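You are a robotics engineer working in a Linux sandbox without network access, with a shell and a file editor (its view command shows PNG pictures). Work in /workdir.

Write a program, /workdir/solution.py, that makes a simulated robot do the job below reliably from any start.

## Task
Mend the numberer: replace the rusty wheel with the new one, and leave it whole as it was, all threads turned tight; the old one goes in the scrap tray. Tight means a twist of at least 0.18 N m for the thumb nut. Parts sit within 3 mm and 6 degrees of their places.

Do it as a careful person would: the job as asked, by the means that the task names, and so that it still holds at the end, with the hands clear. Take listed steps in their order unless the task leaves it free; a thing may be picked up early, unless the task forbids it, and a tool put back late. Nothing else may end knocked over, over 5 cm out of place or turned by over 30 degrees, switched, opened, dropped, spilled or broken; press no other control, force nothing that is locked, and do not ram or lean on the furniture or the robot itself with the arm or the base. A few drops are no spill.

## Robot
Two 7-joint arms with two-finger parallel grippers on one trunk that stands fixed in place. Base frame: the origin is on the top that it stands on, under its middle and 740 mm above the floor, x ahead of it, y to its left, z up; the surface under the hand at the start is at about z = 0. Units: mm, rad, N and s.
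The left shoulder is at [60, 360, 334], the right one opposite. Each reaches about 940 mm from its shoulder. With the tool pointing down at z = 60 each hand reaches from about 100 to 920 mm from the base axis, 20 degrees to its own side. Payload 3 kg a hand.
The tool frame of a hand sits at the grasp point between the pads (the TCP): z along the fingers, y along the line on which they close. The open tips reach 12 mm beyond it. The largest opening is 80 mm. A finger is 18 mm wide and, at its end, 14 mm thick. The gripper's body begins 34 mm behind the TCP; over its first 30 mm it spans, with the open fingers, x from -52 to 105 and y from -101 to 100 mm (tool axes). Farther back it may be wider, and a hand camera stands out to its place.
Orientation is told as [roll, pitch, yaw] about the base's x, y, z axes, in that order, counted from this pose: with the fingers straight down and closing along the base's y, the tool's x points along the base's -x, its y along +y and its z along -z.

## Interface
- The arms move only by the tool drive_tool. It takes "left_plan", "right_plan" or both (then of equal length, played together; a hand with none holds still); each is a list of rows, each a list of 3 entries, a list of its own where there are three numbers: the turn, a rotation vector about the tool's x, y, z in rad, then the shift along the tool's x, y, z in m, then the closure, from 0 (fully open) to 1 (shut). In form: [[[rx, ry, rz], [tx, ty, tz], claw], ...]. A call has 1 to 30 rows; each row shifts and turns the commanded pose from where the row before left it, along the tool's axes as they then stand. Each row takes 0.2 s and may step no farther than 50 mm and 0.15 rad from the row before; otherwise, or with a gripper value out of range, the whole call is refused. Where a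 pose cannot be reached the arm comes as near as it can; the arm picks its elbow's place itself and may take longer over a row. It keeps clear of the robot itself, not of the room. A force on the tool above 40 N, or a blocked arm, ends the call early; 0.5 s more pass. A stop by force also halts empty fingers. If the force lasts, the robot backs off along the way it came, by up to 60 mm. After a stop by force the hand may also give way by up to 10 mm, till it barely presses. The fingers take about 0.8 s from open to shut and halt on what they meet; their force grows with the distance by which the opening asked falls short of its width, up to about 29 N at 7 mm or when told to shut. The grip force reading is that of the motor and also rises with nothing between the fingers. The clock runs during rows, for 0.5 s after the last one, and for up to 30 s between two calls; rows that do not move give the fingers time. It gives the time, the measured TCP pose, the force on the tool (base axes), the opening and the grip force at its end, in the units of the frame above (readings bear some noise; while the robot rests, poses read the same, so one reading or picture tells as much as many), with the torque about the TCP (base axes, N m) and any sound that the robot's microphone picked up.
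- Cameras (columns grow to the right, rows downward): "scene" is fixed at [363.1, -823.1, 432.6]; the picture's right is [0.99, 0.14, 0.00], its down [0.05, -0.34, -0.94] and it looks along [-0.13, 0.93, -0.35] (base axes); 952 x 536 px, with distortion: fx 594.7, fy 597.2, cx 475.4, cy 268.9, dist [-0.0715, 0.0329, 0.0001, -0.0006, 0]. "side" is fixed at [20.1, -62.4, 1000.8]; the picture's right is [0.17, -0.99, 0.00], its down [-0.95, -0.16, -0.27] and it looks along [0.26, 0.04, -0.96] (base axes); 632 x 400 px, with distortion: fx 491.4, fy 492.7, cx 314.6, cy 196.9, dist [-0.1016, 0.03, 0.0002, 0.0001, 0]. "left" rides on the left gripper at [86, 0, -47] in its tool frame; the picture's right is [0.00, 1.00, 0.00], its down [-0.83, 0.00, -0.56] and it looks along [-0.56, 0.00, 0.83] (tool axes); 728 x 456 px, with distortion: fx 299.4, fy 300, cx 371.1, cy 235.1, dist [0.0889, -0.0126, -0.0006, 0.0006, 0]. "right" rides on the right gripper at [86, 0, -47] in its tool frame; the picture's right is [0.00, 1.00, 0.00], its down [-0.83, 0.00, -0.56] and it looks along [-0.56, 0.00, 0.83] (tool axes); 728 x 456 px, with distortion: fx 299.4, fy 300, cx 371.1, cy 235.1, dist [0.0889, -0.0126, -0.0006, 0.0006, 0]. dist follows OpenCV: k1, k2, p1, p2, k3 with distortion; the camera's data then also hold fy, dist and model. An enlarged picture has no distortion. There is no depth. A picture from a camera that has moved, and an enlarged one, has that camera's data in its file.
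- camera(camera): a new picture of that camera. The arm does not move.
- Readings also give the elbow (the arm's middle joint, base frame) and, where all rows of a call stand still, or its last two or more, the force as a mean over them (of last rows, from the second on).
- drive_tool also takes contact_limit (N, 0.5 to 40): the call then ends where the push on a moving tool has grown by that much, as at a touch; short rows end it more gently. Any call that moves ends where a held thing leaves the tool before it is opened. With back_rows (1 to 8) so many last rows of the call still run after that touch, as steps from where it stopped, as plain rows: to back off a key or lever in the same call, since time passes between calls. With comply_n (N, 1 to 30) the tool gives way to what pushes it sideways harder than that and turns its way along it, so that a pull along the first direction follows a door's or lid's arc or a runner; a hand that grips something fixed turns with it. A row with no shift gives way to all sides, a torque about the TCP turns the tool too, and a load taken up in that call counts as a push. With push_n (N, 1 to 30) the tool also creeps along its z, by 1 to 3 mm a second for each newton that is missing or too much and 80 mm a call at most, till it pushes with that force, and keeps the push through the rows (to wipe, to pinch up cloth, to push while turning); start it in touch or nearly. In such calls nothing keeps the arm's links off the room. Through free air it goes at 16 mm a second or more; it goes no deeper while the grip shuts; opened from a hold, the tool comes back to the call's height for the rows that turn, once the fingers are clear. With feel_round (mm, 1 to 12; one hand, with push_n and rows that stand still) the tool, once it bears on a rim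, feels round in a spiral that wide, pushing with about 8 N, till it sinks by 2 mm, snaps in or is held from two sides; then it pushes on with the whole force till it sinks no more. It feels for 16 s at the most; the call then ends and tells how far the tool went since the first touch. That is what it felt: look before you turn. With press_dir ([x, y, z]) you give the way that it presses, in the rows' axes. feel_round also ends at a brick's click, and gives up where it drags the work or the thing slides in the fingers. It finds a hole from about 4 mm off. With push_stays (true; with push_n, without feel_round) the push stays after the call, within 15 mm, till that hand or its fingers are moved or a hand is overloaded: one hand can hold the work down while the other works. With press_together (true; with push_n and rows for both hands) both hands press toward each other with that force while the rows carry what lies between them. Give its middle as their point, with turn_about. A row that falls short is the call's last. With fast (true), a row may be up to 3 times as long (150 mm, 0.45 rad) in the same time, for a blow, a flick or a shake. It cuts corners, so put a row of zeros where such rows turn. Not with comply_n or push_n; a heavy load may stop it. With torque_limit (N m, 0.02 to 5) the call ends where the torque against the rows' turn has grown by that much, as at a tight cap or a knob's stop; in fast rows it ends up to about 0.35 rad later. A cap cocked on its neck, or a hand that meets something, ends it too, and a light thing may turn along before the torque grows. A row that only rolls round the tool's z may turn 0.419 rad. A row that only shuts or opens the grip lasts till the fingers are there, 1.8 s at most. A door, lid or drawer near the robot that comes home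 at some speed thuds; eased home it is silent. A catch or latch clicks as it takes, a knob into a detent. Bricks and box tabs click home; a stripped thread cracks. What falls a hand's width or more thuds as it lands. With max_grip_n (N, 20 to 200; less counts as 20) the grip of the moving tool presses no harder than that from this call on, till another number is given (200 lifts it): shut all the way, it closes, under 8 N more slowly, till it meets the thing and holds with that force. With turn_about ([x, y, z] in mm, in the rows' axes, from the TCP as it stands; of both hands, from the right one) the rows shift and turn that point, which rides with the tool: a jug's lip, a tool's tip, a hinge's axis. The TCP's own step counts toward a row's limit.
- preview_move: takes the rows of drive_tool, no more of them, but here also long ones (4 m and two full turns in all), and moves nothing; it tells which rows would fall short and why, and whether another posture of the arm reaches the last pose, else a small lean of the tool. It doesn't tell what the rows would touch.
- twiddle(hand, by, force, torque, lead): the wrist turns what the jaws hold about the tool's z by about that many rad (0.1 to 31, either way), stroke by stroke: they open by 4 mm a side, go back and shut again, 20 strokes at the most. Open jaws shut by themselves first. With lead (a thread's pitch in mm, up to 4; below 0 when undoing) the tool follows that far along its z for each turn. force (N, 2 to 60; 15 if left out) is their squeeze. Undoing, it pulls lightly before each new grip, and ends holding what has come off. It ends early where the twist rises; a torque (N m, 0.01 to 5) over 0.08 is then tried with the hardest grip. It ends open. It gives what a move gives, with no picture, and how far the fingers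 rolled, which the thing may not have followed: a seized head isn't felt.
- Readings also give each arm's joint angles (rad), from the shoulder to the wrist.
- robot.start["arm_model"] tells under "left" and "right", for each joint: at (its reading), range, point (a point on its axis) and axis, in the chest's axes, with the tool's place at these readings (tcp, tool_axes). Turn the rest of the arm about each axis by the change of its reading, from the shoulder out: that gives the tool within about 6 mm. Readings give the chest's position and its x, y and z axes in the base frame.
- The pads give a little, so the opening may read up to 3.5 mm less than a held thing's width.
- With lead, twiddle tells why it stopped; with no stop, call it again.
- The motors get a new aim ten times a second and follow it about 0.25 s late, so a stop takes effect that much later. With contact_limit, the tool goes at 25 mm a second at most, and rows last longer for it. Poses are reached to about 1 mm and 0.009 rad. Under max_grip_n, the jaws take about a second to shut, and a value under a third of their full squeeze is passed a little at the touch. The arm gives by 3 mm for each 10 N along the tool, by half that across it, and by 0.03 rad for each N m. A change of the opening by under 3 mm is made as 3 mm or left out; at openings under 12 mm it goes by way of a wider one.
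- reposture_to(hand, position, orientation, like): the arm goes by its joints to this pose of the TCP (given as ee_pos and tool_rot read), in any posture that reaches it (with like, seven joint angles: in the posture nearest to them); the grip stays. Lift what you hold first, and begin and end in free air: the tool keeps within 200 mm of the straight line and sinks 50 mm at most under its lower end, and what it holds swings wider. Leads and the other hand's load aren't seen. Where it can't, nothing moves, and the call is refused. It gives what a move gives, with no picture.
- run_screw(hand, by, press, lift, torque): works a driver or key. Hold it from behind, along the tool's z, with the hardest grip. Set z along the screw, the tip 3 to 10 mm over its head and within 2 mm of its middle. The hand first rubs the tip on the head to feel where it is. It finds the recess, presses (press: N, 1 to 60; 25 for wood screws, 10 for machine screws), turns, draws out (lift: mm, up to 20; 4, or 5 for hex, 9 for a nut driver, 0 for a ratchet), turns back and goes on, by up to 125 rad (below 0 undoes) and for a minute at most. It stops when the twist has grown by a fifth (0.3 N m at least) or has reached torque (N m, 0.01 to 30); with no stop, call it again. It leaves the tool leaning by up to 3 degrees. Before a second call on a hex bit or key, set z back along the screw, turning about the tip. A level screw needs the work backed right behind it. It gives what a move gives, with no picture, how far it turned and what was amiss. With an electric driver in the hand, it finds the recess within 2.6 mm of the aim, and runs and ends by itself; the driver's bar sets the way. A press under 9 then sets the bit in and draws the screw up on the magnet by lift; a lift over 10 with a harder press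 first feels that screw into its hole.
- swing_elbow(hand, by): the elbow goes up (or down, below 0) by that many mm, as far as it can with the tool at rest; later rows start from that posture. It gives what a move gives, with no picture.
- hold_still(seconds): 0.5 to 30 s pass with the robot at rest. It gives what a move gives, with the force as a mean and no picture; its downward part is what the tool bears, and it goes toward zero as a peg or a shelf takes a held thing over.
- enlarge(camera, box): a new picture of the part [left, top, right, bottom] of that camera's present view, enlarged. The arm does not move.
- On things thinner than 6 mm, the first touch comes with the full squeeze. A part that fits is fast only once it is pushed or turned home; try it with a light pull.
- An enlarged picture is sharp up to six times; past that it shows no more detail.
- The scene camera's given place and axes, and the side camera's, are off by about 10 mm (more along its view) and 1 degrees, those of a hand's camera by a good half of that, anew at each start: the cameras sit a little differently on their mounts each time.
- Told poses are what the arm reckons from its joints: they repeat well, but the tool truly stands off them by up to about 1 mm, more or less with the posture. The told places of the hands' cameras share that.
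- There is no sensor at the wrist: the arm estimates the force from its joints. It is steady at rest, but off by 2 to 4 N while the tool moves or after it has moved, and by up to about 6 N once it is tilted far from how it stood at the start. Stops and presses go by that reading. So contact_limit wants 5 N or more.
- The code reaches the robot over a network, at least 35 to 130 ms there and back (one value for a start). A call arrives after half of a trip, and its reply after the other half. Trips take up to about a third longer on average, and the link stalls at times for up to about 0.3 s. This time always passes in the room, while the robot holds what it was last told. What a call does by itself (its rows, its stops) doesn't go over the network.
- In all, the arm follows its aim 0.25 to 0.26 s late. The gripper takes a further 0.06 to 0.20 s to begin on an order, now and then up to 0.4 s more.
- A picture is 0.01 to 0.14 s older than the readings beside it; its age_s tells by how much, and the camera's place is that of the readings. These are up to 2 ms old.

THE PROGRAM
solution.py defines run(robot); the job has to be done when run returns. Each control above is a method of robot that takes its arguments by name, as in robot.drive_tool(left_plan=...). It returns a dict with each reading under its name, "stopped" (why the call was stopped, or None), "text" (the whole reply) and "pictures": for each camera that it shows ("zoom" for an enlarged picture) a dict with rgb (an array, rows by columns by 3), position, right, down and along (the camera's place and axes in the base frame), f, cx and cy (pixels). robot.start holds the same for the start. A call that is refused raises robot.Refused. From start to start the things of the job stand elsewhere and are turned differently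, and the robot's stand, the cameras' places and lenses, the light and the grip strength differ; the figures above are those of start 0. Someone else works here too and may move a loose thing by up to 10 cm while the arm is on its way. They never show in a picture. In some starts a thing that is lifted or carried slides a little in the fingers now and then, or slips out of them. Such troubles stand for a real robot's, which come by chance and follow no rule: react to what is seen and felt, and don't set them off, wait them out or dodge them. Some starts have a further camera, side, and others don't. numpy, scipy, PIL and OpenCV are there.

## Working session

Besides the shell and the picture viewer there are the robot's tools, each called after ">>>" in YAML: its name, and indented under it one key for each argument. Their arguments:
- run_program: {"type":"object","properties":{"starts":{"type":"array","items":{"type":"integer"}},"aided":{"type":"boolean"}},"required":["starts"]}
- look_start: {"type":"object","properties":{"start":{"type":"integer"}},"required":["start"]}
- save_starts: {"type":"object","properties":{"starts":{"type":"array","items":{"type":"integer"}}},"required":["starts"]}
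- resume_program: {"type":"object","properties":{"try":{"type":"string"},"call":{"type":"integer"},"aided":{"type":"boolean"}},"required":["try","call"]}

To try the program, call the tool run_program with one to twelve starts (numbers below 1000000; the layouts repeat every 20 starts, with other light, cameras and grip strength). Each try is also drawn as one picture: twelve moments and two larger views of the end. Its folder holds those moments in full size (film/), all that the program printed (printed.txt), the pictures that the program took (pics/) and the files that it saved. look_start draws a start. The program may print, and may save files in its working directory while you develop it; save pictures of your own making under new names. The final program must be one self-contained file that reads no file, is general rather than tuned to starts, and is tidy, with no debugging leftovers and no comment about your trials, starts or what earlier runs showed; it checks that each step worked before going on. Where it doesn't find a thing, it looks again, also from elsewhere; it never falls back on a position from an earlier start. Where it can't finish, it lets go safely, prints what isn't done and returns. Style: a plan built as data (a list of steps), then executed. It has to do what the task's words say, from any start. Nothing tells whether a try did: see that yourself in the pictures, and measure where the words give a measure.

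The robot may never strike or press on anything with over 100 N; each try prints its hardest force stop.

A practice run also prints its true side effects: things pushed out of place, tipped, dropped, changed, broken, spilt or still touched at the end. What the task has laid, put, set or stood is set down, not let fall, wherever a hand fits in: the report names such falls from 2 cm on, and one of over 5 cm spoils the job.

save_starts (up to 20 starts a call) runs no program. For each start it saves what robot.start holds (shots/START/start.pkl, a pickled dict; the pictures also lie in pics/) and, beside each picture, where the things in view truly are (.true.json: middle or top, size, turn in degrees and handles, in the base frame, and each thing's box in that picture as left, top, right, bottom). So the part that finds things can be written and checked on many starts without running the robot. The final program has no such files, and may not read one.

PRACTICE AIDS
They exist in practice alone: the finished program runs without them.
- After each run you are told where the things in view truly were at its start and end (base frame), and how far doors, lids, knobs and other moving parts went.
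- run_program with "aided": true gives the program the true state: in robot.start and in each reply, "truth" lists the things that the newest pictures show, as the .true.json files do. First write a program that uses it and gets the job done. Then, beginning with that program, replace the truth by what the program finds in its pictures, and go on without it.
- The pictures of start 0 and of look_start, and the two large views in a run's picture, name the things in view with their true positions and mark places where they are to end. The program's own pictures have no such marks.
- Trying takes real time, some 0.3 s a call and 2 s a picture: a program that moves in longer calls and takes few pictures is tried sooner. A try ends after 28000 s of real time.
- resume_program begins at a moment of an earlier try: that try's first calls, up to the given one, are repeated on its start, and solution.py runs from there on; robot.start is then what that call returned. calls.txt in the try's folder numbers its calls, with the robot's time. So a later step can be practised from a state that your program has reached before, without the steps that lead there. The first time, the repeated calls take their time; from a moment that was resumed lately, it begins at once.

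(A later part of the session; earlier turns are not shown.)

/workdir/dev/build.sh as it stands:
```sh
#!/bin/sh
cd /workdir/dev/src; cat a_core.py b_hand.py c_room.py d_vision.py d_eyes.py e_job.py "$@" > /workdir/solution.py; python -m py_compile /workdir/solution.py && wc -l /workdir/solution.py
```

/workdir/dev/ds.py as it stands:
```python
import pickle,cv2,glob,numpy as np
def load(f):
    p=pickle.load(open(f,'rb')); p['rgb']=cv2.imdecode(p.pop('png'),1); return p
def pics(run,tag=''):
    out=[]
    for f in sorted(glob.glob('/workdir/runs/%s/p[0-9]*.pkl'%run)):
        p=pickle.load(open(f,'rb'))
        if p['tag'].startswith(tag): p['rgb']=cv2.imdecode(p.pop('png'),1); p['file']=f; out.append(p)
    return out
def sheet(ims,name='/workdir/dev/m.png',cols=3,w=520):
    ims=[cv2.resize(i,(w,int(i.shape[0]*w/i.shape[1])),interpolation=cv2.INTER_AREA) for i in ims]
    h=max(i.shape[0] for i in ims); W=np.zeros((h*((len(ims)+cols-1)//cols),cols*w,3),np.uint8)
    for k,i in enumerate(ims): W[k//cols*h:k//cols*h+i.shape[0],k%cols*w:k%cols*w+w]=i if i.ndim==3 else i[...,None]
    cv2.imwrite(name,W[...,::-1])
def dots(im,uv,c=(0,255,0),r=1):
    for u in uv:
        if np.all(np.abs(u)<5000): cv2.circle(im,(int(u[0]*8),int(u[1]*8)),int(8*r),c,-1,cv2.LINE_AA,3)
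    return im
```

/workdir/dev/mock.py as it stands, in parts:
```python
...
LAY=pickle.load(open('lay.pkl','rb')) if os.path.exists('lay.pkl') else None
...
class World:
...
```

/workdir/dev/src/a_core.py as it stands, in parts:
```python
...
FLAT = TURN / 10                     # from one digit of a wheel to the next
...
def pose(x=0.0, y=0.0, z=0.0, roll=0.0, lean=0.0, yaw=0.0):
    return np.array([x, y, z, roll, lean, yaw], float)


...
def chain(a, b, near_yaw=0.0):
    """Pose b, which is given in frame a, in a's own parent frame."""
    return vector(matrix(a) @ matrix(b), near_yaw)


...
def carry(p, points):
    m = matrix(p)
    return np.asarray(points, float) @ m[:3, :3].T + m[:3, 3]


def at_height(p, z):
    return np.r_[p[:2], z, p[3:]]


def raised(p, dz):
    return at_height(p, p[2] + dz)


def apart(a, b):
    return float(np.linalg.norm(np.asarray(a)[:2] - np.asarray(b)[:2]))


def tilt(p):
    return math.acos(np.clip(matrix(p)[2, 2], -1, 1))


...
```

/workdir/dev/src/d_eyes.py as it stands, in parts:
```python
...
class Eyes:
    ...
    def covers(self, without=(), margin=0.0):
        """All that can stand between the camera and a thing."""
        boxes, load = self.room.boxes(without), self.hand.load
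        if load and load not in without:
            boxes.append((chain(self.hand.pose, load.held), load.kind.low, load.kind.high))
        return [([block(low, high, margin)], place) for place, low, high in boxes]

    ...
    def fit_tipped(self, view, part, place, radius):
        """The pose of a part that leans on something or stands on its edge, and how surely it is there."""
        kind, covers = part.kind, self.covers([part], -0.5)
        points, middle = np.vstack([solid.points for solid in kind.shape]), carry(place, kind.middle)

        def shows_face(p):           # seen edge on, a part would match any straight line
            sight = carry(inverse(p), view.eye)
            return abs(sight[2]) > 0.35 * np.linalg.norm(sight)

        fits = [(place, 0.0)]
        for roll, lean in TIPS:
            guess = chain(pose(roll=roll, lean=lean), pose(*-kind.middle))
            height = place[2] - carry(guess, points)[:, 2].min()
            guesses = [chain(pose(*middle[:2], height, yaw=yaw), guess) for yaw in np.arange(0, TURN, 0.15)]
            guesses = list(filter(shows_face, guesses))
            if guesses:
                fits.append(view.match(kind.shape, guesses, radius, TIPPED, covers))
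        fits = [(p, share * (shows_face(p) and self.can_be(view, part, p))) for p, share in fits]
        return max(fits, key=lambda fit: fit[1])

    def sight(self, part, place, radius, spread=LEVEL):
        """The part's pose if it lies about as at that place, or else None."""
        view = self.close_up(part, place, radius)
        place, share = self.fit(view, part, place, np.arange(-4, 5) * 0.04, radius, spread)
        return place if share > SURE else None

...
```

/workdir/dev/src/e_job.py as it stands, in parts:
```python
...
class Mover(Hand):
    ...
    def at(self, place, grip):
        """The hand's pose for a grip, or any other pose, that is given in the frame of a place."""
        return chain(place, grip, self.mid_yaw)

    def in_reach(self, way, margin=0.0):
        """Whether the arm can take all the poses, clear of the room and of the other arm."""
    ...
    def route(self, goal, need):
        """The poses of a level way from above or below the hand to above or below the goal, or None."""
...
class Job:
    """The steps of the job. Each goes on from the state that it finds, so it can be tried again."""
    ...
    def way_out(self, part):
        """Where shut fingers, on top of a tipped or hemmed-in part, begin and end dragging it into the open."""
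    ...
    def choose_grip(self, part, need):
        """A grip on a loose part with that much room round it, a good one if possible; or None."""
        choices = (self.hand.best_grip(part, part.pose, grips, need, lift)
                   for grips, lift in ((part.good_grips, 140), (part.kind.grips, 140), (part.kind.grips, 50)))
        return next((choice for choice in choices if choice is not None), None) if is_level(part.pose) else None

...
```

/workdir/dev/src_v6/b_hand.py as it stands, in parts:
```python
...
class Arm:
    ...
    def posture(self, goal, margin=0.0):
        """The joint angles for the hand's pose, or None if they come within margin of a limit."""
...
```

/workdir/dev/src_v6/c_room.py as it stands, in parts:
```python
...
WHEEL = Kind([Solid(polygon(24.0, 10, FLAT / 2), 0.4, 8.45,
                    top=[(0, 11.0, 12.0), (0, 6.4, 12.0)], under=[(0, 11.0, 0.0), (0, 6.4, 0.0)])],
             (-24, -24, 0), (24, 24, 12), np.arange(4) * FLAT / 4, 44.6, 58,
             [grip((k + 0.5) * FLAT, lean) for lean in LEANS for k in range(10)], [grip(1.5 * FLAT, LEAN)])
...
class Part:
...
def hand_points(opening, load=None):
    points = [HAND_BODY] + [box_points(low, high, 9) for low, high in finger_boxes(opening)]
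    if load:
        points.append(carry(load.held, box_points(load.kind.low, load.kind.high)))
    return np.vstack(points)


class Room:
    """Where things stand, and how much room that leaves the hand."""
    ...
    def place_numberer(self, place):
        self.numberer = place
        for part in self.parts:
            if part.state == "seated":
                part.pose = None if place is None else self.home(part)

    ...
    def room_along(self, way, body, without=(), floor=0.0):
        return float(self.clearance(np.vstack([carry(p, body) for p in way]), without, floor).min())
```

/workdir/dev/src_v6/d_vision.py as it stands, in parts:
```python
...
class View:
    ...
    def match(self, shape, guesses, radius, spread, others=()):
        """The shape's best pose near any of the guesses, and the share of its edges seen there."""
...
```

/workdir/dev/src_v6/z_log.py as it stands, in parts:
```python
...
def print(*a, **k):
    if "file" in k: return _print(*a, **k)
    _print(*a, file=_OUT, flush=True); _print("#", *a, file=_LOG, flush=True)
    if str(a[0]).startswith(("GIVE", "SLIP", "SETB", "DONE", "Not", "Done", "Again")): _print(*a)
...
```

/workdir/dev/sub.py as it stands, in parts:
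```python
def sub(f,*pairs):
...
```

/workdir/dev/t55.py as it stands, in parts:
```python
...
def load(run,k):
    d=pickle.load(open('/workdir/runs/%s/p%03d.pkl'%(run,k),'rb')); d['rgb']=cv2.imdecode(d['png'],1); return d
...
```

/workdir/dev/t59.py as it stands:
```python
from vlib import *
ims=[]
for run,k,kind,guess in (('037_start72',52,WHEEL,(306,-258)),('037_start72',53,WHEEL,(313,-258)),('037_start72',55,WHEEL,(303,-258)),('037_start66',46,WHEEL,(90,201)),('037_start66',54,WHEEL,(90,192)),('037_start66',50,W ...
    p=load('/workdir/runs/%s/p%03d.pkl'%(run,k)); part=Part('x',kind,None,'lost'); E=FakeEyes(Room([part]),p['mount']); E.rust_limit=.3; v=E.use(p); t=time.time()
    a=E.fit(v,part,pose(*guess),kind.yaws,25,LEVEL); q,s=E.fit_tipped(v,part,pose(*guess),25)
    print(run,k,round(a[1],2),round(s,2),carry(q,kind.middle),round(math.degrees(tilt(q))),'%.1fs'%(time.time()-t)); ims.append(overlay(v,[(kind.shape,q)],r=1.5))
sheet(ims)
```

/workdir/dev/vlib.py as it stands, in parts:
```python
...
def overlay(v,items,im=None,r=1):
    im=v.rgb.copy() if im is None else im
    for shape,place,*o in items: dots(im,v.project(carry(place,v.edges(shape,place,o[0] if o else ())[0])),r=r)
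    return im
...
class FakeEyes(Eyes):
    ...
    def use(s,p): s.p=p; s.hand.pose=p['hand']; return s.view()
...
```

>>> run_program:
  starts: [0,5,8,14]
  aided: true

```text
start 0: the program ran to its end; ended at 2794 s after 1207 calls; force stops 1, the hardest at 40 N; side effects: none; picture: runs/039_start0/film.png
truly, at the start (base frame, mm): wheel middle [285.0, -75.0, 36.0], turned -90.0 degrees; wheel middle [285.0, -75.0, 48.0], turned -90.0 degrees; wheel middle [285.0, 45.0, 6.0], turned 158.0 degrees; wheel middle [285.0, -75.0, 72.0], turned -90.0 degrees; wheel middle [285.0, -75.0, 84.0], turned -90.0 degrees; brass bridge middle [306.0, -75.0, 96.0], turned -90.0 degrees; thumb nut middle [285.0, -75.0, 108.0], turned -90.0 degrees; rusty wheel middle [285.0, -75.0, 60.0], turned -90.0 degrees; scrap tray top [368.0, 188.0, 4.0], turned -61.0 degrees; numberer leaflet middle [553.0, -175.0, 133.0], turned -91.0 degrees; scrap tray middle [368.0, 188.0, 16.0], turned -61.0 degrees
truly, at the end (base frame, mm): wheel middle [285.0, -75.0, 36.0], turned -90.0 degrees; wheel middle [285.0, -75.0, 48.0], turned -90.0 degrees; wheel middle [285.0, 45.0, 6.0], turned 158.0 degrees; wheel middle [444.0, 213.0, 22.0], turned -90.0 degrees; wheel middle [536.0, 225.0, 6.0], turned -126.0 degrees; brass bridge middle [361.0, -324.0, 5.0], turned -90.0 degrees; thumb nut middle [360.0, -225.0, 9.0], turned -92.0 degrees; rusty wheel middle [285.0, -75.0, 60.0], turned -90.0 degrees; scrap tray top [368.0, 188.0, 4.0], turned -61.0 degrees; scrap tray middle [368.0, 188.0, 16.0], turned -61.0 degrees
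Again: tilt wheel 5 [ 308.62 -137.12    9.18    0.54    0.17   -0.27]
Again, as the wheel 4 is not in sight.
Again, as the wheel 4 is not in sight.
Again, as the wheel 4 is not in sight.
Again, as the wheel 4 is not in sight.
Again, as the wheel 4 is not in sight.
Again, as the wheel 4 is not in sight.
Again, as the wheel 4 is not in sight.
Again, as the wheel 4 is not in sight.
Again, as the wheel 4 is not in sight.
Again, as the wheel 4 is not in sight.
Again, as the wheel 4 is not in sight.
Again, as the wheel 4 is not in sight.
Not done, as the wheel 4 is not in sight: lean; lean; lean

start 5: the program ran to its end; ended at 1202 s after 715 calls; force stops 1, the hardest at 40 N; side effects: none; picture: runs/039_start5/film.png
truly, at the start (base frame, mm): wheel middle [385.0, -75.0, 36.0], turned -90.0 degrees; wheel middle [385.0, -75.0, 48.0], turned -90.0 degrees; wheel middle [229.0, -129.0, 6.0], turned 16.0 degrees; wheel middle [385.0, -75.0, 72.0], turned -90.0 degrees; wheel middle [385.0, -75.0, 84.0], turned -90.0 degrees; brass bridge middle [406.0, -75.0, 96.0], turned -90.0 degrees; thumb nut middle [385.0, -75.0, 108.0], turned -90.0 degrees; rusty wheel middle [385.0, -75.0, 60.0], turned -90.0 degrees; scrap tray top [486.0, 193.0, 4.0], turned -53.0 degrees; numberer leaflet middle [660.0, -145.0, 133.0], turned -93.0 degrees; scrap tray middle [486.0, 193.0, 16.0], turned -53.0 degrees
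truly, at the end (base frame, mm): 
Again: tilt wheel 5 [ 406.53 -136.88    9.7     0.55   -0.18    0.28]
Again: tilt wheel 4 [406.21 146.09   0.    -0.    -0.     0.03]
Again: tilt bridge [430.44 -24.04   0.    -0.    -0.    -4.77]
Again, as the bridge is not where it was.
Again: tilt bridge [ 575.07 -239.94   12.89    2.82   -0.01   -1.62]
Again, as there is no room to take the bridge.
Again: tilt bridge [ 569.37 -295.19    4.63    0.32    0.03    1.51]
Again, as there is no room to take the bridge.
Again: tilt bridge [432.85  19.59  13.33   0.14   0.04  -1.54]
Again: tilt thumb nut [ 405.1  -135.02    2.19    0.01    0.58   -1.29]
Again, as the fingers met something above the thumb nut.
Again, as there is no clear way for the hand.
Again: tilt thumb nut [ 403.8  -141.13    0.      0.      0.     -0.17]
Done

start 8: the program ran to its end; ended at 588 s after 303 calls; force stops 0; side effects: none; picture: runs/039_start8/film.png
truly, at the start (base frame, mm): wheel middle [285.0, -75.0, 36.0], turned -90.0 degrees; wheel middle [285.0, -75.0, 48.0], turned -90.0 degrees; wheel middle [298.0, -181.0, 6.0], turned 133.0 degrees; wheel middle [285.0, -75.0, 72.0], turned -90.0 degrees; wheel middle [285.0, -75.0, 84.0], turned -90.0 degrees; brass bridge middle [306.0, -75.0, 96.0], turned -90.0 degrees; thumb nut middle [285.0, -75.0, 108.0], turned -90.0 degrees; rusty wheel middle [285.0, -75.0, 60.0], turned -90.0 degrees; scrap tray top [247.0, 258.0, 4.0], turned -93.0 degrees; numberer leaflet middle [569.0, -19.0, 133.0], turned -88.0 degrees
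truly, at the end (base frame, mm): wheel middle [285.0, -75.0, 36.0], turned -90.0 degrees; wheel middle [285.0, -75.0, 48.0], turned -90.0 degrees; wheel middle [297.0, -193.0, 6.0], turned 126.0 degrees; wheel middle [386.0, 67.0, 6.0], turned -124.0 degrees; wheel middle [316.0, -151.0, 8.0], turned -73.0 degrees; brass bridge middle [385.0, -299.0, 5.0], turned -90.0 degrees; thumb nut middle [386.0, -200.0, 9.0], turned -93.0 degrees; rusty wheel middle [285.0, -75.0, 60.0], turned -90.0 degrees; scrap tray top [247.0, 258.0, 4.0], turned -93.0 degrees; numberer leaflet middle [569.0, -19.0, 133.0], turned -88.0 degrees; scrap tray middle [247.0, 258.0, 16.0], turned -93.0 degrees
Again, as the wheel 4 has left the fingers.
Again: tilt wheel 5 [ 305.58 -132.86   23.55    0.64   -0.16    0.19]
Again, as there is no clear way for the hand.
Again: tilt wheel 5 [ 315.31 -151.06    0.     -0.     -0.      0.3 ]
Again, as there is no clear way for the hand.
Again: tilt wheel 5 [ 315.31 -151.06    0.     -0.     -0.      0.3 ]
Again, as there is no clear way for the hand.
Again: tilt wheel 5 [ 315.31 -151.06    0.     -0.     -0.      0.3 ]
Again, as there is no clear way for the hand.
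Again: tilt wheel 5 [ 315.31 -151.06    0.     -0.     -0.      0.3 ]
Again, as there is no clear way for the hand.
Again: tilt wheel 5 [ 315.31 -151.06    0.     -0.     -0.      0.3 ]
Again, as there is no clear way for the hand.
Again: tilt wheel 5 [ 315.31 -151.06    0.     -0.     -0.      0.3 ]
Again, as there is no clear way for the hand.
Again: tilt wheel 5 [ 315.31 -151.06    0.     -0.     -0.      0.3 ]
Again, as there is no clear way for the hand.
Again: tilt wheel 5 [ 315.31 -151.06    0.     -0.     -0.      0.3 ]
Again, as there is no clear way for the hand.
Again: tilt wheel 5 [ 315.31 -151.06    0.     -0.     -0.      0.3 ]
Again, as there is no clear way for the hand.
Again: tilt wheel 5 [ 315.31 -151.06    0.     -0.     -0.      0.3 ]
Again, as there is no clear way for the hand.
Again: tilt wheel 5 [ 315.31 -151.06    0.     -0.     -0.      0.3 ]
Again, as there is no clear way for the hand.
Not done, as there is no clear way for the hand: lean; lean; lean; lean

start 14: the program ran to its end; ended at 1155 s after 690 calls; force stops 1, the hardest at 53 N; side effects: none; picture: runs/039_start14/film.png
truly, at the start (base frame, mm): wheel middle [385.0, -25.0, 36.0], turned -90.0 degrees; wheel middle [385.0, -25.0, 48.0], turned -90.0 degrees; wheel middle [271.0, -181.0, 6.0], turned 59.0 degrees; wheel middle [385.0, -25.0, 72.0], turned -90.0 degrees; wheel middle [385.0, -25.0, 84.0], turned -90.0 degrees; brass bridge middle [406.0, -25.0, 96.0], turned -90.0 degrees; thumb nut middle [385.0, -25.0, 108.0], turned -90.0 degrees; rusty wheel middle [385.0, -25.0, 60.0], turned -90.0 degrees; scrap tray top [330.0, 210.0, 4.0], turned -85.0 degrees; numberer leaflet middle [638.0, -17.0, 133.0], turned -100.0 degrees
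truly, at the end (base frame, mm): 
Again: tilt wheel 5 [405.38 -87.25  11.96   0.56   0.16  -0.26]
Again: tilt wheel 4 [444.47 185.75   0.    -0.     0.     0.41]
Again: tilt bridge [436.19  65.39   0.     0.    -0.    -1.48]
Again, as there is no room to take the bridge.
Again: tilt bridge [449.83  71.44   0.     0.    -0.    -1.48]
Again, as the bridge is not where it was.
Again: tilt bridge [360.01 -37.51   8.79   0.24   0.01   1.57]
Again, as there is no room to take the bridge.
Again: tilt bridge [453.99  31.65   0.    -0.    -0.    -4.62]
Again, as a move was stopped.
Again: tilt bridge [447.61  64.12   0.    -0.     0.    -7.91]
Again, as the bridge is not where it was.
Again: tilt bridge [456.06  65.03   0.     0.     0.    -1.92]
Again, as the bridge is not where it was.
Again: tilt bridge [441.98  25.47   0.    -0.     0.    -5.05]
Again, as the bridge is not where it was.
Again: tilt bridge [455.76  64.99   0.     0.     0.    -1.91]
Again, as the bridge is not where it was.
Again: tilt bridge [451.57  68.97  26.26   0.15   0.43  -1.79]
Again: tilt thumb nut [ 362.09 -109.39    0.      0.     -0.     -0.06]
Done
```

```bash
cd /workdir/runs; grep -n "Again" 039_start8/moves.txt | head -5; awk 'NR>=215 && NR<=300' 039_start8/moves.txt | grep -v reposture | cut -c1-150; for s in 0 5 14; do echo == $s; grep -n "force\b\|Force\|stopped" 039_start$s/moves.txt | grep -v "contact_limit\|twiddle" | cut -c1-330; done
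```

```text
188:# Again, as the wheel 4 has left the fingers.
288:# Again: tilt wheel 5 [ 305.58 -132.86   23.55    0.64   -0.16    0.19]
337:# Again, as there is no clear way for the hand.
341:# Again: tilt wheel 5 [ 315.31 -151.06    0.     -0.     -0.      0.3 ]
344:# Again, as there is no clear way for the hand.
# STEP pick ('wheel 5', 'loose', '') 368.3
371.1 drive [] [250.    0.  400.    0.    0.5   0. ] err [ 0.2 -0.1 -0.1] [0. 1. 0.] F [-0.2, -0.7, 0.4] w 58.1 E [ 52. 367. 660.] Q [ 0.88 -0.29  0.0
381.5 drive [] [258.64  97.71  51.12  -0.     0.66  -2.2 ] err [-0.14  0.49 -0.02] [2. 3. 2.] F [-0.5, -1.4, -1.1] w 58.1 E [131. 219. 620.] Q [ 1.09 
#    pic 23 sight
#    fit [260.05  99.62   0.14  -0.    -0.     3.14] 0.88  from [260.38 100.12   0.     3.14]
382.6 drive [] [258.3   97.21  36.12  -0.     0.66  -2.2 ] err [-0.2   0.09 -0.02] [4. 1. 1.] F [-0.5, -1.5, -0.9] w 58.1 E [134. 204. 611.] Q [ 1.14 
385.1 drive ['contact_limit'] [258.3   97.21  16.12  -0.     0.66  -2.2 ] err [ 0.1   0.19 -0.02] [4. 1. 1.] F [-0.3, -1.6, 0.9] w 58.1 E [142. 187. 5
386.5 drive [] [258.3   97.21  16.12  -0.     0.66  -2.2 ] err [-0.    0.19 -0.02] [4. 1. 1.] F [-0.5, -1.5, 1.0] w 44.2 E [142. 187. 598.] Q [ 1.14  
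387.8 drive [] [258.3   97.21  56.12  -0.     0.66  -2.2 ] err [ 0.2   0.59 -0.92] [2. 1. 3.] F [-2.0, -1.2, -3.9] w 44.2 E [126. 221. 622.] Q [ 1.12 
389.6 drive [] [258.3   97.21 150.    -0.     0.66  -2.2 ] err [0.2  0.89 0.3 ] [2. 0. 2.] F [-2.1, -3.9, -2.4] w 44.2 E [ 81. 308. 656.] Q [ 1.12 -0.
394.7 drive [] [ 302.17 -135.2    68.1    -0.      0.66   -1.74] err [ 0.13  0.3  -0.2 ] [-2. -0.  2.] F [-1.8, -3.5, -2.0] w 44.2 E [158. 107. 516.] 
395.5 drive [] [ 302.17 -135.2    38.1    -0.      0.66   -1.74] err [ 0.33 -0.1   0.4 ] [-2. -0.  2.] F [-2.1, -2.7, -2.2] w 44.2 E [163.  98. 499.] 
396.6 drive [] [ 302.17 -135.2    38.1    -0.      0.66   -1.74] err [0.13 0.3  0.1 ] [-2. -0.  2.] F [-1.8, -3.4, -0.5] w 58.4 E [163.  98. 500.] Q [
397.8 drive [] [ 302.17 -135.2    73.1    -0.      0.66   -1.74] err [0.23 0.5  0.5 ] [-2. -2.  2.] F [-1.6, -2.2, -1.8] w 58.4 E [159. 110. 519.] Q [
# STEP locate ('wheel 5', 'lost', '') 397.8
399.1 drive [] [ 302.17 -135.2    73.1    -0.      0.66   -1.74] err [0.23 0.6  0.3 ] [-2. -2.  2.] F [-1.9, -2.3, -1.8] w 79.9 E [159. 110. 519.] Q [
400.8 drive [] [ 302.17 -135.2   200.     -0.      0.66   -1.74] err [-0.07  0.7   0.2 ] [-3. -2. -0.] F [-1.6, -2.7, -1.4] w 79.9 E [139. 149. 571.] 
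#    pic 24 locate
#     find_tray [247.37 260.67   0.    -0.    -0.     1.51]
#    pic 25 search
#    fit [202.45 195.33  -0.    -0.    -0.     0.14] 0.15  from [216. 180.   0.   0.]
#    pic 26 search
#    fit [289.66 189.7    0.     0.    -0.     0.31] 0.14  from [264. 177.   0.   0.]
#    pic 27 search
#    fit [ 355.69 -291.58    0.     -0.      0.      0.32] 0.14  from [ 336. -297.    0.    0.]
#    pic 28 search
#    fit [294.44 297.87  -0.    -0.    -0.     0.37] 0.0  from [318. 294.   0.   0.]
#    pic 29 search
#    fit [ 120.98 -342.13    0.01   -0.     -0.      0.35] 0.1  from [ 141. -360.    0.    0.]
#    pic 30 search
#    fit [289.65 212.9    0.01   0.    -0.     0.16] 0.0  from [312. 213.   0.   0.]
#    pic 31 search
#    fit [335.1  -54.78  17.51   0.     0.     0.31] 0.09  from [302.71 -75.44  17.5   -0.  ]
#    pic 32 search
#    fit [207.65 210.34   3.99  -0.    -0.     1.53] 0.0  from [247.37 260.67   4.     1.51]
#    pic 33 locate
#     find_tray [248.3  257.88   0.     0.     0.     1.52]
#    pic 34 search
#    fit [ 123.73 -350.54    0.01   -0.     -0.      0.18] 0.09  from [ 141. -357.    0.    0.]
#    pic 35 search
#    fit [289.75 207.63  -0.01  -0.    -0.     0.38] 0.0  from [312. 228.   0.   0.]
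#    pic 36 search
#    fit [204.54 195.16  -0.    -0.     0.     0.31] 0.15  from [222. 177.   0.   0.]
#    pic 37 search
#    fit [ 369.18 -293.82   -0.01    0.     -0.     -0.01] 0.0  from [ 390. -273.    0.    0.]
#    pic 38 search
#    fit [295.09 306.66   0.     0.     0.     0.35] 0.0  from [318. 297.   0.   0.]
#    pic 39 search
#    fit [288.52 190.94   0.    -0.     0.     0.16] 0.14  from [264. 174.   0.   0.]
#    pic 40 search
#    fit [299.87 -75.23  17.5   -0.    -0.     0.16] 0.16  from [302.71 -75.44  17.5   -0.  ]
# Again: tilt wheel 5 [ 305.58 -132.86   23.55    0.64   -0.16    0.19]
# STEP pick ('wheel 5', 'loose', 'unread') 443.7
# STEP drag ('wheel 5', 'loose', 'unread') 443.7
478.0 drive [] [400.  -70.  400.    0.    0.4   0. ] err [-0.2  0.1 -0.5] [-2.  0.  2.] F [-1.6, -1.0, 0.7] w 0.0 E [147. 271. 636.] Q [0.79 0.13 0.  
== 0
301:494.0 drive ['push_n', 'press_dir'] [ 297.6  -177.7    24.3    -0.     -0.     -3.89] err [0. 0. 0.] [0. 0. 0.] F [-0.2, 0.5, 4.2] w 0.0 E [173. 131. 538.] Q [ 1.09  0.64  0.06  2.04 -0.08  0.47 -2.68] stopped in row 8 (left hand): the force on the tool passed its limit at 40 N (the readings are from after the stop); the com
== 5
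249:437.4 drive ['push_n', 'press_dir'] [ 406.5  -169.5    24.4     0.      0.     -4.44] err [0. 0. 0.] [0. 0. 0.] F [0.4, 1.6, -0.5] w 0.0 E [219. 138. 514.] Q [ 0.93  0.73  0.06  1.85 -0.08  0.56 -3.39] stopped in row 9 (left hand): the force on the tool passed its limit at 40 N (the readings are from after the stop); the com
== 14
597:860.7 drive [] [462.2   44.5   43.4   -0.01  -0.03  -3.22] err [0. 0. 0.] [0. 0. 0.] F [0.4, -0.1, 1.2] w 43.8 E [263. 277. 576.] Q [ 0.26  0.49  0.36  2.3  -0.39  0.43 -2.29] stopped in row 16 (left hand): the force on the tool passed its limit at 53 N (the readings are from after the stop); the commanded pose is now the me
598:# Again, as a move was stopped.
```

```bash
cd /workdir/runs; awk 'NR>=300 && NR<=348' 039_start8/moves.txt | grep -v reposture | cut -c1-130; cd ../dev; cat > t62.py <<'EOF'
from vlib import *
ims=[]
for run,ks in (('039_start8',[44]),('039_start0',[44,45,46,47,48])):
    for k in ks:
        p=load('/workdir/runs/%s/p%03d.pkl'%(run,k)); print(run,k,p['tag']); ims.append(p['rgb'])
sheet(ims)
EOF
grep -n "pic\|fit\|STEP\|Again" ../runs/039_start0/out.txt | sed -n '75,130p' | cut -c1-110
```

```text
497.1 drive [] [ 305.5  -136.52   97.12    0.      0.     -4.52] err [ 0.5  -0.38 -0.22] [-2. -4. -1.] F [-0.9, 1.6, 1.1] w 0.0 E 
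497.9 drive [] [ 305.5  -136.52   72.12    0.      0.     -4.52] err [-0.3   0.12  0.38] [ 0. -4. -1.] F [0.9, 0.7, 1.0] w 0.0 E [
502.0 drive ['contact_limit'] [ 305.5  -136.52   43.45    0.      0.     -4.52] err [ 0.7  -0.88 -0.05] [-2. -2. -1.] F [-1.8, -0.
505.3 drive ['push_n', 'press_dir'] [ 347.93 -178.95   43.45    0.      0.     -4.52] err [  0.27   0.35 -22.65] [ 0. -4. -1.] F [
507.7 drive [] [ 348.2  -178.6   107.12    0.     -0.     -4.52] err [-0.7  -0.1   0.28] [-2.  2.  0.] F [-0.9, 0.7, -2.0] w 0.0 E
# STEP locate ('wheel 5', 'lost', 'unread') 507.7
509.4 drive [] [ 347.5  -178.7   107.4    -0.     -0.     -4.52] err [ 0.9  0.1 -0.1] [0. 0. 0.] F [-1.6, 0.7, -1.3] w 79.9 E [178
510.9 drive [] [ 347.5  -178.7   200.     -0.     -0.     -4.52] err [ 0.3  0.6 -0.5] [2. 0. 0.] F [0.0, -2.0, -1.6] w 79.9 E [155
#    pic 41 locate
#     find_tray [248.05 258.93   0.    -0.    -0.     1.51]
#    pic 42 search
#    fit [216.19 193.74  -0.01   0.     0.     0.31] 0.0  from [231. 177.   0.   0.]
#    pic 43 search
#    fit [ 315.31 -151.06    0.     -0.     -0.      0.3 ] 0.95  from [ 336. -159.    0.    0.]
535.6 drive [] [ 340.   -200.    400.      0.      0.55    0.  ] err [-0.2 -0.2  0.1] [ 0. -4. -2.] F [-0.2, 2.0, 0.3] w 58.1 E [1
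# Again, as there is no clear way for the hand.
# STEP back_off 535.6
537.0 drive [] [ 340.   -200.    400.      0.      0.55    0.  ] err [-0.2 -0.2  0.1] [ 0. -4. -2.] F [-0.1, 2.0, 0.3] w 70.0 E [1
# STEP locate ('wheel 5', 'loose', 'unread') 537.0
# Again: tilt wheel 5 [ 315.31 -151.06    0.     -0.     -0.      0.3 ]
# STEP pick ('wheel 5', 'loose', 'unread') 537.0
539.3 drive [] [ 340.   -200.    400.      0.      0.55    0.  ] err [-0.2 -0.2  0.1] [ 0. -4. -2.] F [-0.1, 2.1, 0.2] w 58.1 E [1
# Again, as there is no clear way for the hand.
# STEP back_off 539.3
540.5 drive [] [ 340.   -200.    400.      0.      0.55    0.  ] err [-0.2 -0.2  0.1] [ 0. -4. -2.] F [-0.1, 2.0, 0.3] w 70.0 E [1
92:STEP locate ('wheel 4', 'lost', '') 600.7
93:   pic 32 on_spindle
94:   fit [283.71 -74.06  58.69  -0.03  -0.04   3.12] 0.0  from [285.22 -75.49  66.     3.14]
95:   fit [280.77 -71.75  94.3   -0.06   0.03   3.46] 0.27  from [285.22 -75.49  90.     3.14]
96:   pic 33 locate
98:   pic 34 search
99:   fit [ 378.73 -320.     -0.      0.      0.      0.07] 0.0  from [ 366. -297.    0.    0.]
100:   pic 35 search
101:   fit [359.7  131.6   -0.     0.     0.    -0.06] 0.0  from [333. 120.   0.   0.]
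102:   pic 36 search
103:   fit [ 120.22 -336.35    0.      0.     -0.      0.45] 0.08  from [ 144. -363.    0.    0.]
104:   pic 37 search
105:   fit [476.31  16.49   0.     0.     0.     0.  ] 0.0  from [450.  12.   0.   0.]
106:   pic 38 search
107:   fit [415.6  153.75   0.     0.     0.     0.17] 0.0  from [435. 129.   0.   0.]
108:   pic 39 search
109:   fit [314.78 215.93  -0.    -0.     0.     0.25] 0.0  from [288. 198.   0.   0.]
110:   pic 40 search
111:   fit [295.58 -82.24  17.5    0.     0.    -0.  ] 0.0  from [303.22 -75.5   17.5   -0.  ]
112:   pic 41 search
113:   fit [315.01 217.32   4.     0.     0.     2.08] 0.0  from [371.56 188.07   4.     2.08]
114:   pic 42 locate
116:   pic 43 search
117:   fit [446.58 237.08   0.02   0.    -0.     0.48] 0.16  from [450. 237.   0.   0.]
118:   pic 44 search
119:   fit [ 379.13 -319.09    0.     -0.     -0.     -0.03] 0.0  from [ 381. -297.    0.    0.]
120:   pic 45 search
121:   fit [429.74 157.81   0.01   0.    -0.     0.21] 0.0  from [441. 132.   0.   0.]
122:   pic 46 search
123:   fit [ 125.33 -349.03   -0.      0.     -0.      0.14] 0.09  from [ 144. -360.    0.    0.]
124:   pic 47 search
125:   fit [ 345.21 -318.96    0.      0.      0.      0.  ] 0.0  from [ 336. -300.    0.    0.]
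126:   pic 48 search
127:   fit [355.78 136.49  -0.     0.     0.     0.41] 0.0  from [330. 117.   0.   0.]
128:   pic 49 search
129:   fit [301.37 -74.29  17.5   -0.     0.     0.31] 0.18  from [303.22 -75.5   17.5   -0.  ]
130:   pic 50 search
131:   fit [426.99 160.87   4.     0.     0.     2.36] 0.0  from [369.82 187.86   4.     2.07]
132:   pic 51 locate
134:   pic 52 search
135:   fit [429.95 240.48  -0.    -0.     0.     0.18] 0.0  from [453. 246.   0.   0.]
136:   pic 53 search
137:   fit [439.11 147.79   0.     0.    -0.    -0.  ] 0.0  from [429. 129.   0.   0.]
138:   pic 54 search
139:   fit [358.41 128.41   0.    -0.    -0.    -0.04] 0.0  from [333. 114.   0.   0.]
140:   pic 55 search
141:   fit [ 122.57 -341.07    0.     -0.     -0.      0.32] 0.09  from [ 144. -366.    0.    0.]
142:   pic 56 search
143:   fit [ 443.73 -259.52   -0.01    0.      0.      0.28] 0.05  from [ 435. -279.    0.    0.]
144:   pic 57 search
145:   fit [ 378.17 -318.35   -0.     -0.      0.      0.  ] 0.0  from [ 372. -297.    0.    0.]
146:   pic 58 search
147:   fit [334.69 -54.31  17.51  -0.     0.     0.05] 0.12  from [303.22 -75.5   17.5   -0.  ]
148:   pic 59 search
149:   fit [362.26 127.79   3.99   0.     0.     2.31] 0.0  from [367.28 189.56   4.     2.1 ]
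150:   pic 60 locate
```

```bash
cd /workdir/dev; grep "calibrate\|find_leaflet\|sight" -A0 ../runs/039_start8/out.txt | grep -v pic; cat > t63.py <<'EOF'
from mock import *
import mock
job=Job(Robot); mock.W=W=World(job,LAY[8],np.random.default_rng(0),0); R=job.room; h=job.hand
R.leaflet=LAY[8]['leaflet']; R.tray=pose(248,259,yaw=1.51); R.place_numberer(pose(284.7,-75.4)); job.helper.aim=job.helper.rest
for p,q in ((job.nut,pose(386,-200)),(job.bridge,pose(364,-299)),(job.wheels[3],pose(386,67)),(job.spare,pose(298,-181)),(job.wheels[4],pose(315.3,-151.06,yaw=.3))): p.state,p.pose='loose',q
p=job.wheels[4]; p.unread=True; h.aim=pose(340,-200,400,lean=.55); h.w=58.1
for need in (3,-3):
    g=job.choose_grip(p,need); print(need,g)
    if g is not None:
        goal=raised(h.at(p.pose,g),35); print(goal,h.in_reach([goal],.08),R.room_along([goal],hand_points(58.1)),h.route(goal,2))
        for z in (70,110,150,200,260,330,400): b=at_height(goal,z); print(z,h.in_reach([b]),h.arm.posture(b),R.room_along([b],hand_points(58.1)))
print(job.way_out(p))
EOF
OMP_NUM_THREADS=1 python t63.py
```

```text
    find_leaflet [471.8   14.64   0.     0.    -1.05   0.03]
--
   calibrate [284.71 -75.42   0.     0.     0.    -0.  ] [ 5.13 -9.08  2.78 10.61  6.76  0.37]
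    find_leaflet [464.01  17.59   0.     0.    -1.05   0.04]
--
--
--
--
3 None
-3 [ 0.   0.  13.8  0.   0.  -2.2]
[ 315.3  -151.06   48.8     0.      0.     -1.9 ] True -2.708611758527468 None
70 True [ 1.11  0.5   0.    2.13  0.    0.51 -0.79] 7.0
110 True [ 1.11  0.41  0.    2.14  0.    0.59 -0.79] 43.36011268015204
150 True [ 1.11  0.33  0.    2.14 -0.    0.67 -0.79] 54.442523300258856
200 True [ 1.11  0.24  0.    2.12 -0.    0.78 -0.79] 90.354791479474
260 True [ 1.11  0.15  0.    2.08 -0.    0.92 -0.79] 144.92752790032412
330 True [ 1.11  0.07 -0.    1.98 -0.    1.09 -0.79] 156.50195897454324
400 True [ 1.11  0.03 -0.    1.85 -0.    1.26 -0.79] 185.18332312297892
None
```

```bash
cd /workdir/dev; cat > t62.py <<'EOF'
from vlib import *
import re
ims=[]; L=open('/workdir/runs/039_start0/out.txt').read().splitlines()
for i,l in enumerate(L[:330]):
    if (m:=re.match(r'\s+pic (\d+) search',l)) and (n:=re.match(r'\s+fit \[(.*?)\] (\S+) .*from \[(.*?)\]',L[i+1])):
        q=np.array(n[3].split(),float)
        if apart(q,(444,213))<50 and int(m[1])>33 and len(ims)<6:
            p=load('/workdir/runs/039_start0/p%03d.pkl'%int(m[1])); part=Part('x',WHEEL,None,'lost'); R=Room([part]); R.tray=pose(368,188,yaw=2.08); E=FakeEyes(R,p['mount']); E.rust_limit=.3; v=E.use(p)
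            for r in (25,40):
                a,s=E.fit_tipped(v,part,pose(*q[:3]),r); print(m[1],q,r,round(s,2),carry(a,WHEEL.middle),round(math.degrees(tilt(a))),[(t['tilt']) for t in p['truth'] if t['name']=='wheel' and t.get('tilt',0)>5])
            ims.append(overlay(v,[(WHEEL.shape,a,E.covers([part],-.5))],r=1.5))
sheet(ims)
EOF
OMP_NUM_THREADS=1 python t62.py
```

```text
43 [450. 237.   0.   0.] 25 0.38 [440.4  213.28  20.4 ] 119 [90]
43 [450. 237.   0.   0.] 40 0.38 [440.4  213.28  20.4 ] 119 [90]
52 [453. 246.   0.   0.] 25 0.32 [444.84 222.1   23.43] 56 [90]
52 [453. 246.   0.   0.] 40 0.44 [444.06 215.96  23.35] 92 [90]
61 [450. 228.   0.   0.] 25 0.39 [442.83 211.73  22.48] 55 [90]
61 [450. 228.   0.   0.] 40 0.39 [442.83 211.73  22.48] 55 [90]
70 [450. 222.   0.   0.] 25 0.31 [447.63 213.74  16.57] 31 [90]
70 [450. 222.   0.   0.] 40 0.31 [447.63 213.74  16.57] 31 [90]
89 [450. 237.   0.   0.] 25 0.42 [440.24 212.28  21.66] 119 [90]
89 [450. 237.   0.   0.] 40 0.42 [440.24 212.28  21.66] 119 [90]
98 [453. 243.   0.   0.] 25 0.42 [444.27 215.99  22.96] 92 [90]
98 [453. 243.   0.   0.] 40 0.42 [444.27 215.99  22.96] 92 [90]
```

View /workdir/dev/m.png

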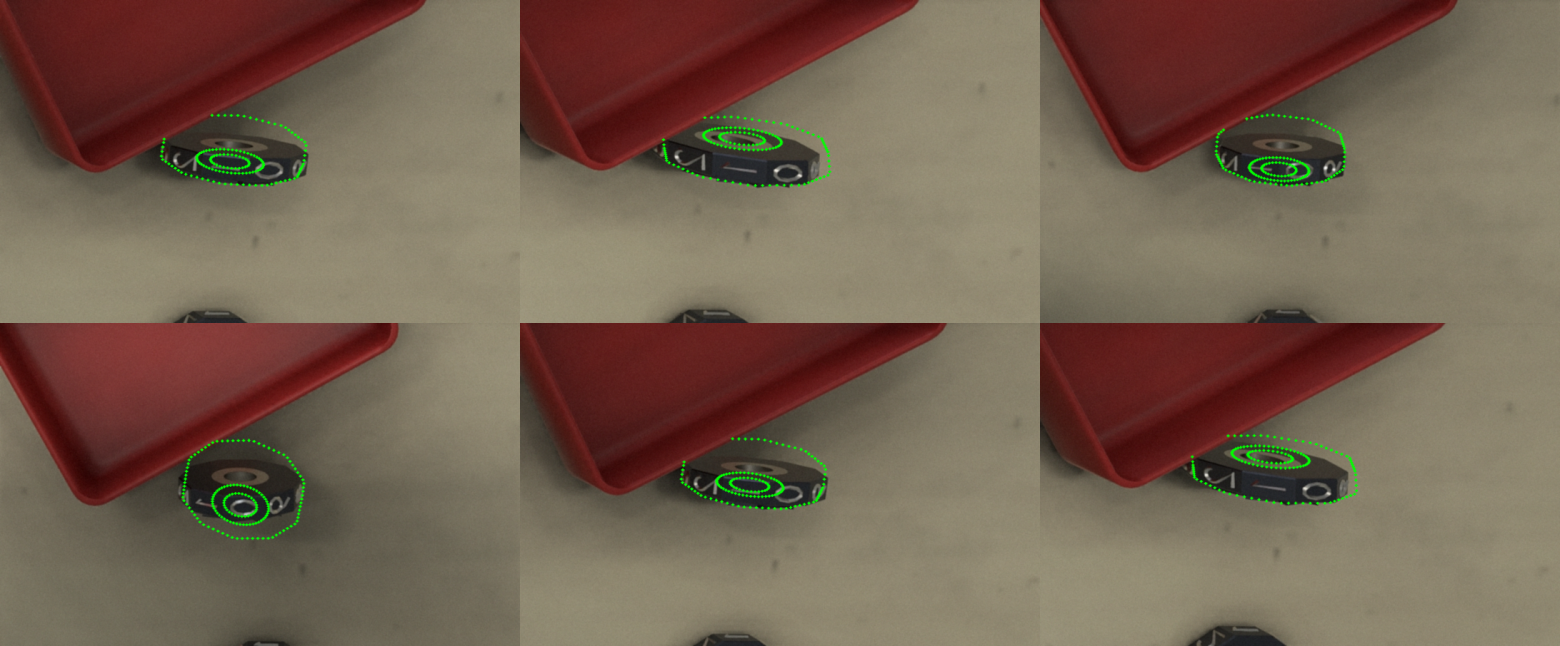

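```bash
cd /workdir/dev; python - <<'EOF'
from sub import sub
sub('d_eyes.py',("abs(sight[2]) > 0.35 *","abs(sight[2]) > 0.2 *"),
("chain(pose(roll=roll, lean=lean), pose(*-kind.middle))","chain(pose(roll=roll, lean=lean), pose(*-kind.middle, yaw=FLAT / 2 * (kind is WHEEL)))"))
EOF
sed -i 's/E=FakeEyes(R,p\[.mount.\]); v=/E=FakeEyes(R,p["mount"]); E.can_be=lambda *a: True; v=/' t60.py
OMP_NUM_THREADS=1 python t62.py; OMP_NUM_THREADS=1 python t59.py; OMP_NUM_THREADS=1 timeout 500 python t60.py 0 > t60a.txt & OMP_NUM_THREADS=1 timeout 500 python t60.py 1 > t60b.txt; wait;  cat t60a.txt t60b.txt | wc -l; cat t60a.txt t60b.txt | awk '{for(i=1;i<=NF;i++) if($i=="tipped") print $(i+1), $0}' | sort -rn | awk '$1>0.48' | grep -v "level 0.[5-9]" | cut -c1-130
```

```text
43 [450. 237.   0.   0.] 25 0.36 [432.78 221.79  21.63] 118 [90]
43 [450. 237.   0.   0.] 40 0.36 [432.78 221.79  21.63] 118 [90]
52 [453. 246.   0.   0.] 25 0.45 [445.25 220.6   22.5 ] 87 [90]
52 [453. 246.   0.   0.] 40 0.8 [445.23 212.84  22.31] 90 [90]
61 [450. 228.   0.   0.] 25 0.8 [444.88 212.4   22.29] 90 [90]
61 [450. 228.   0.   0.] 40 0.8 [444.88 212.4   22.29] 90 [90]
70 [450. 222.   0.   0.] 25 0.85 [445.03 212.48  22.51] 90 [90]
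70 [450. 222.   0.   0.] 40 0.85 [445.03 212.48  22.51] 90 [90]
89 [450. 237.   0.   0.] 25 0.41 [440.6  213.02  20.69] 119 [90]
89 [450. 237.   0.   0.] 40 0.41 [440.6  213.02  20.69] 119 [90]
98 [453. 243.   0.   0.] 25 0.4 [446.32 219.11  22.92] 90 [90]
98 [453. 243.   0.   0.] 40 0.81 [445.4  213.2   22.16] 90 [90]
037_start72 52 0.6 0.92 [ 312.6 -255.7   11.2] 16 2.3s
037_start72 53 0.32 0.8 [ 312.53 -254.86   11.35] 16 2.2s
037_start72 55 0.43 0.94 [ 312.06 -255.09   12.07] 16 2.2s
037_start66 46 0.16 0.33 [103.1  185.83  22.07] 55 2.3s
037_start66 54 0.19 0.92 [107.82 187.69  21.03] 89 2.3s
037_start66 50 0.92 0.93 [ 410.63 -323.98    7.93] 0 2.2s
267
0.79 037_start66 86 wheel 5 level 0.0 tipped 0.79 [265. 169.  12.] 1 [('rusty wheel', 0)]
0.74 037_start72 61 wheel 4 level 0.0 tipped 0.74 [412. 300.  11.] 1 [('rusty wheel', 0)]
0.54 034_start72 30 wheel 3 level 0.0 tipped 0.54 [ 151. -205.   10.] 16 [('wheel', 0)]
0.54 032_start49 31 wheel 3 level 0.0 tipped 0.54 [ 447. -100.   40.] 65 []
0.53 034_start67 29 wheel 3 level 0.0 tipped 0.53 [ 130. -362.   22.] 95 []
0.52 037_start66 79 wheel 5 level 0.16 tipped 0.52 [113. 183.  23.] 90 [('wheel', 90)]
0.51 037_start66 80 wheel 5 level 0.0 tipped 0.51 [282. 100.  15.] 38 []
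0.50 037_start72 58 wheel 4 level 0.1 tipped 0.50 [131. 363.  22.] 95 []
0.49 037_start66 102 wheel 5 level 0.11 tipped 0.49 [308. -61.  22.] 59 []
0.49 034_start59 28 wheel 3 level 0.01 tipped 0.49 [249. 333.  23.] 96 []
0.49 034_start55 37 wheel 3 level 0.0 tipped 0.49 [ 289. -167.    8.] 16 [('wheel', 0)]
```

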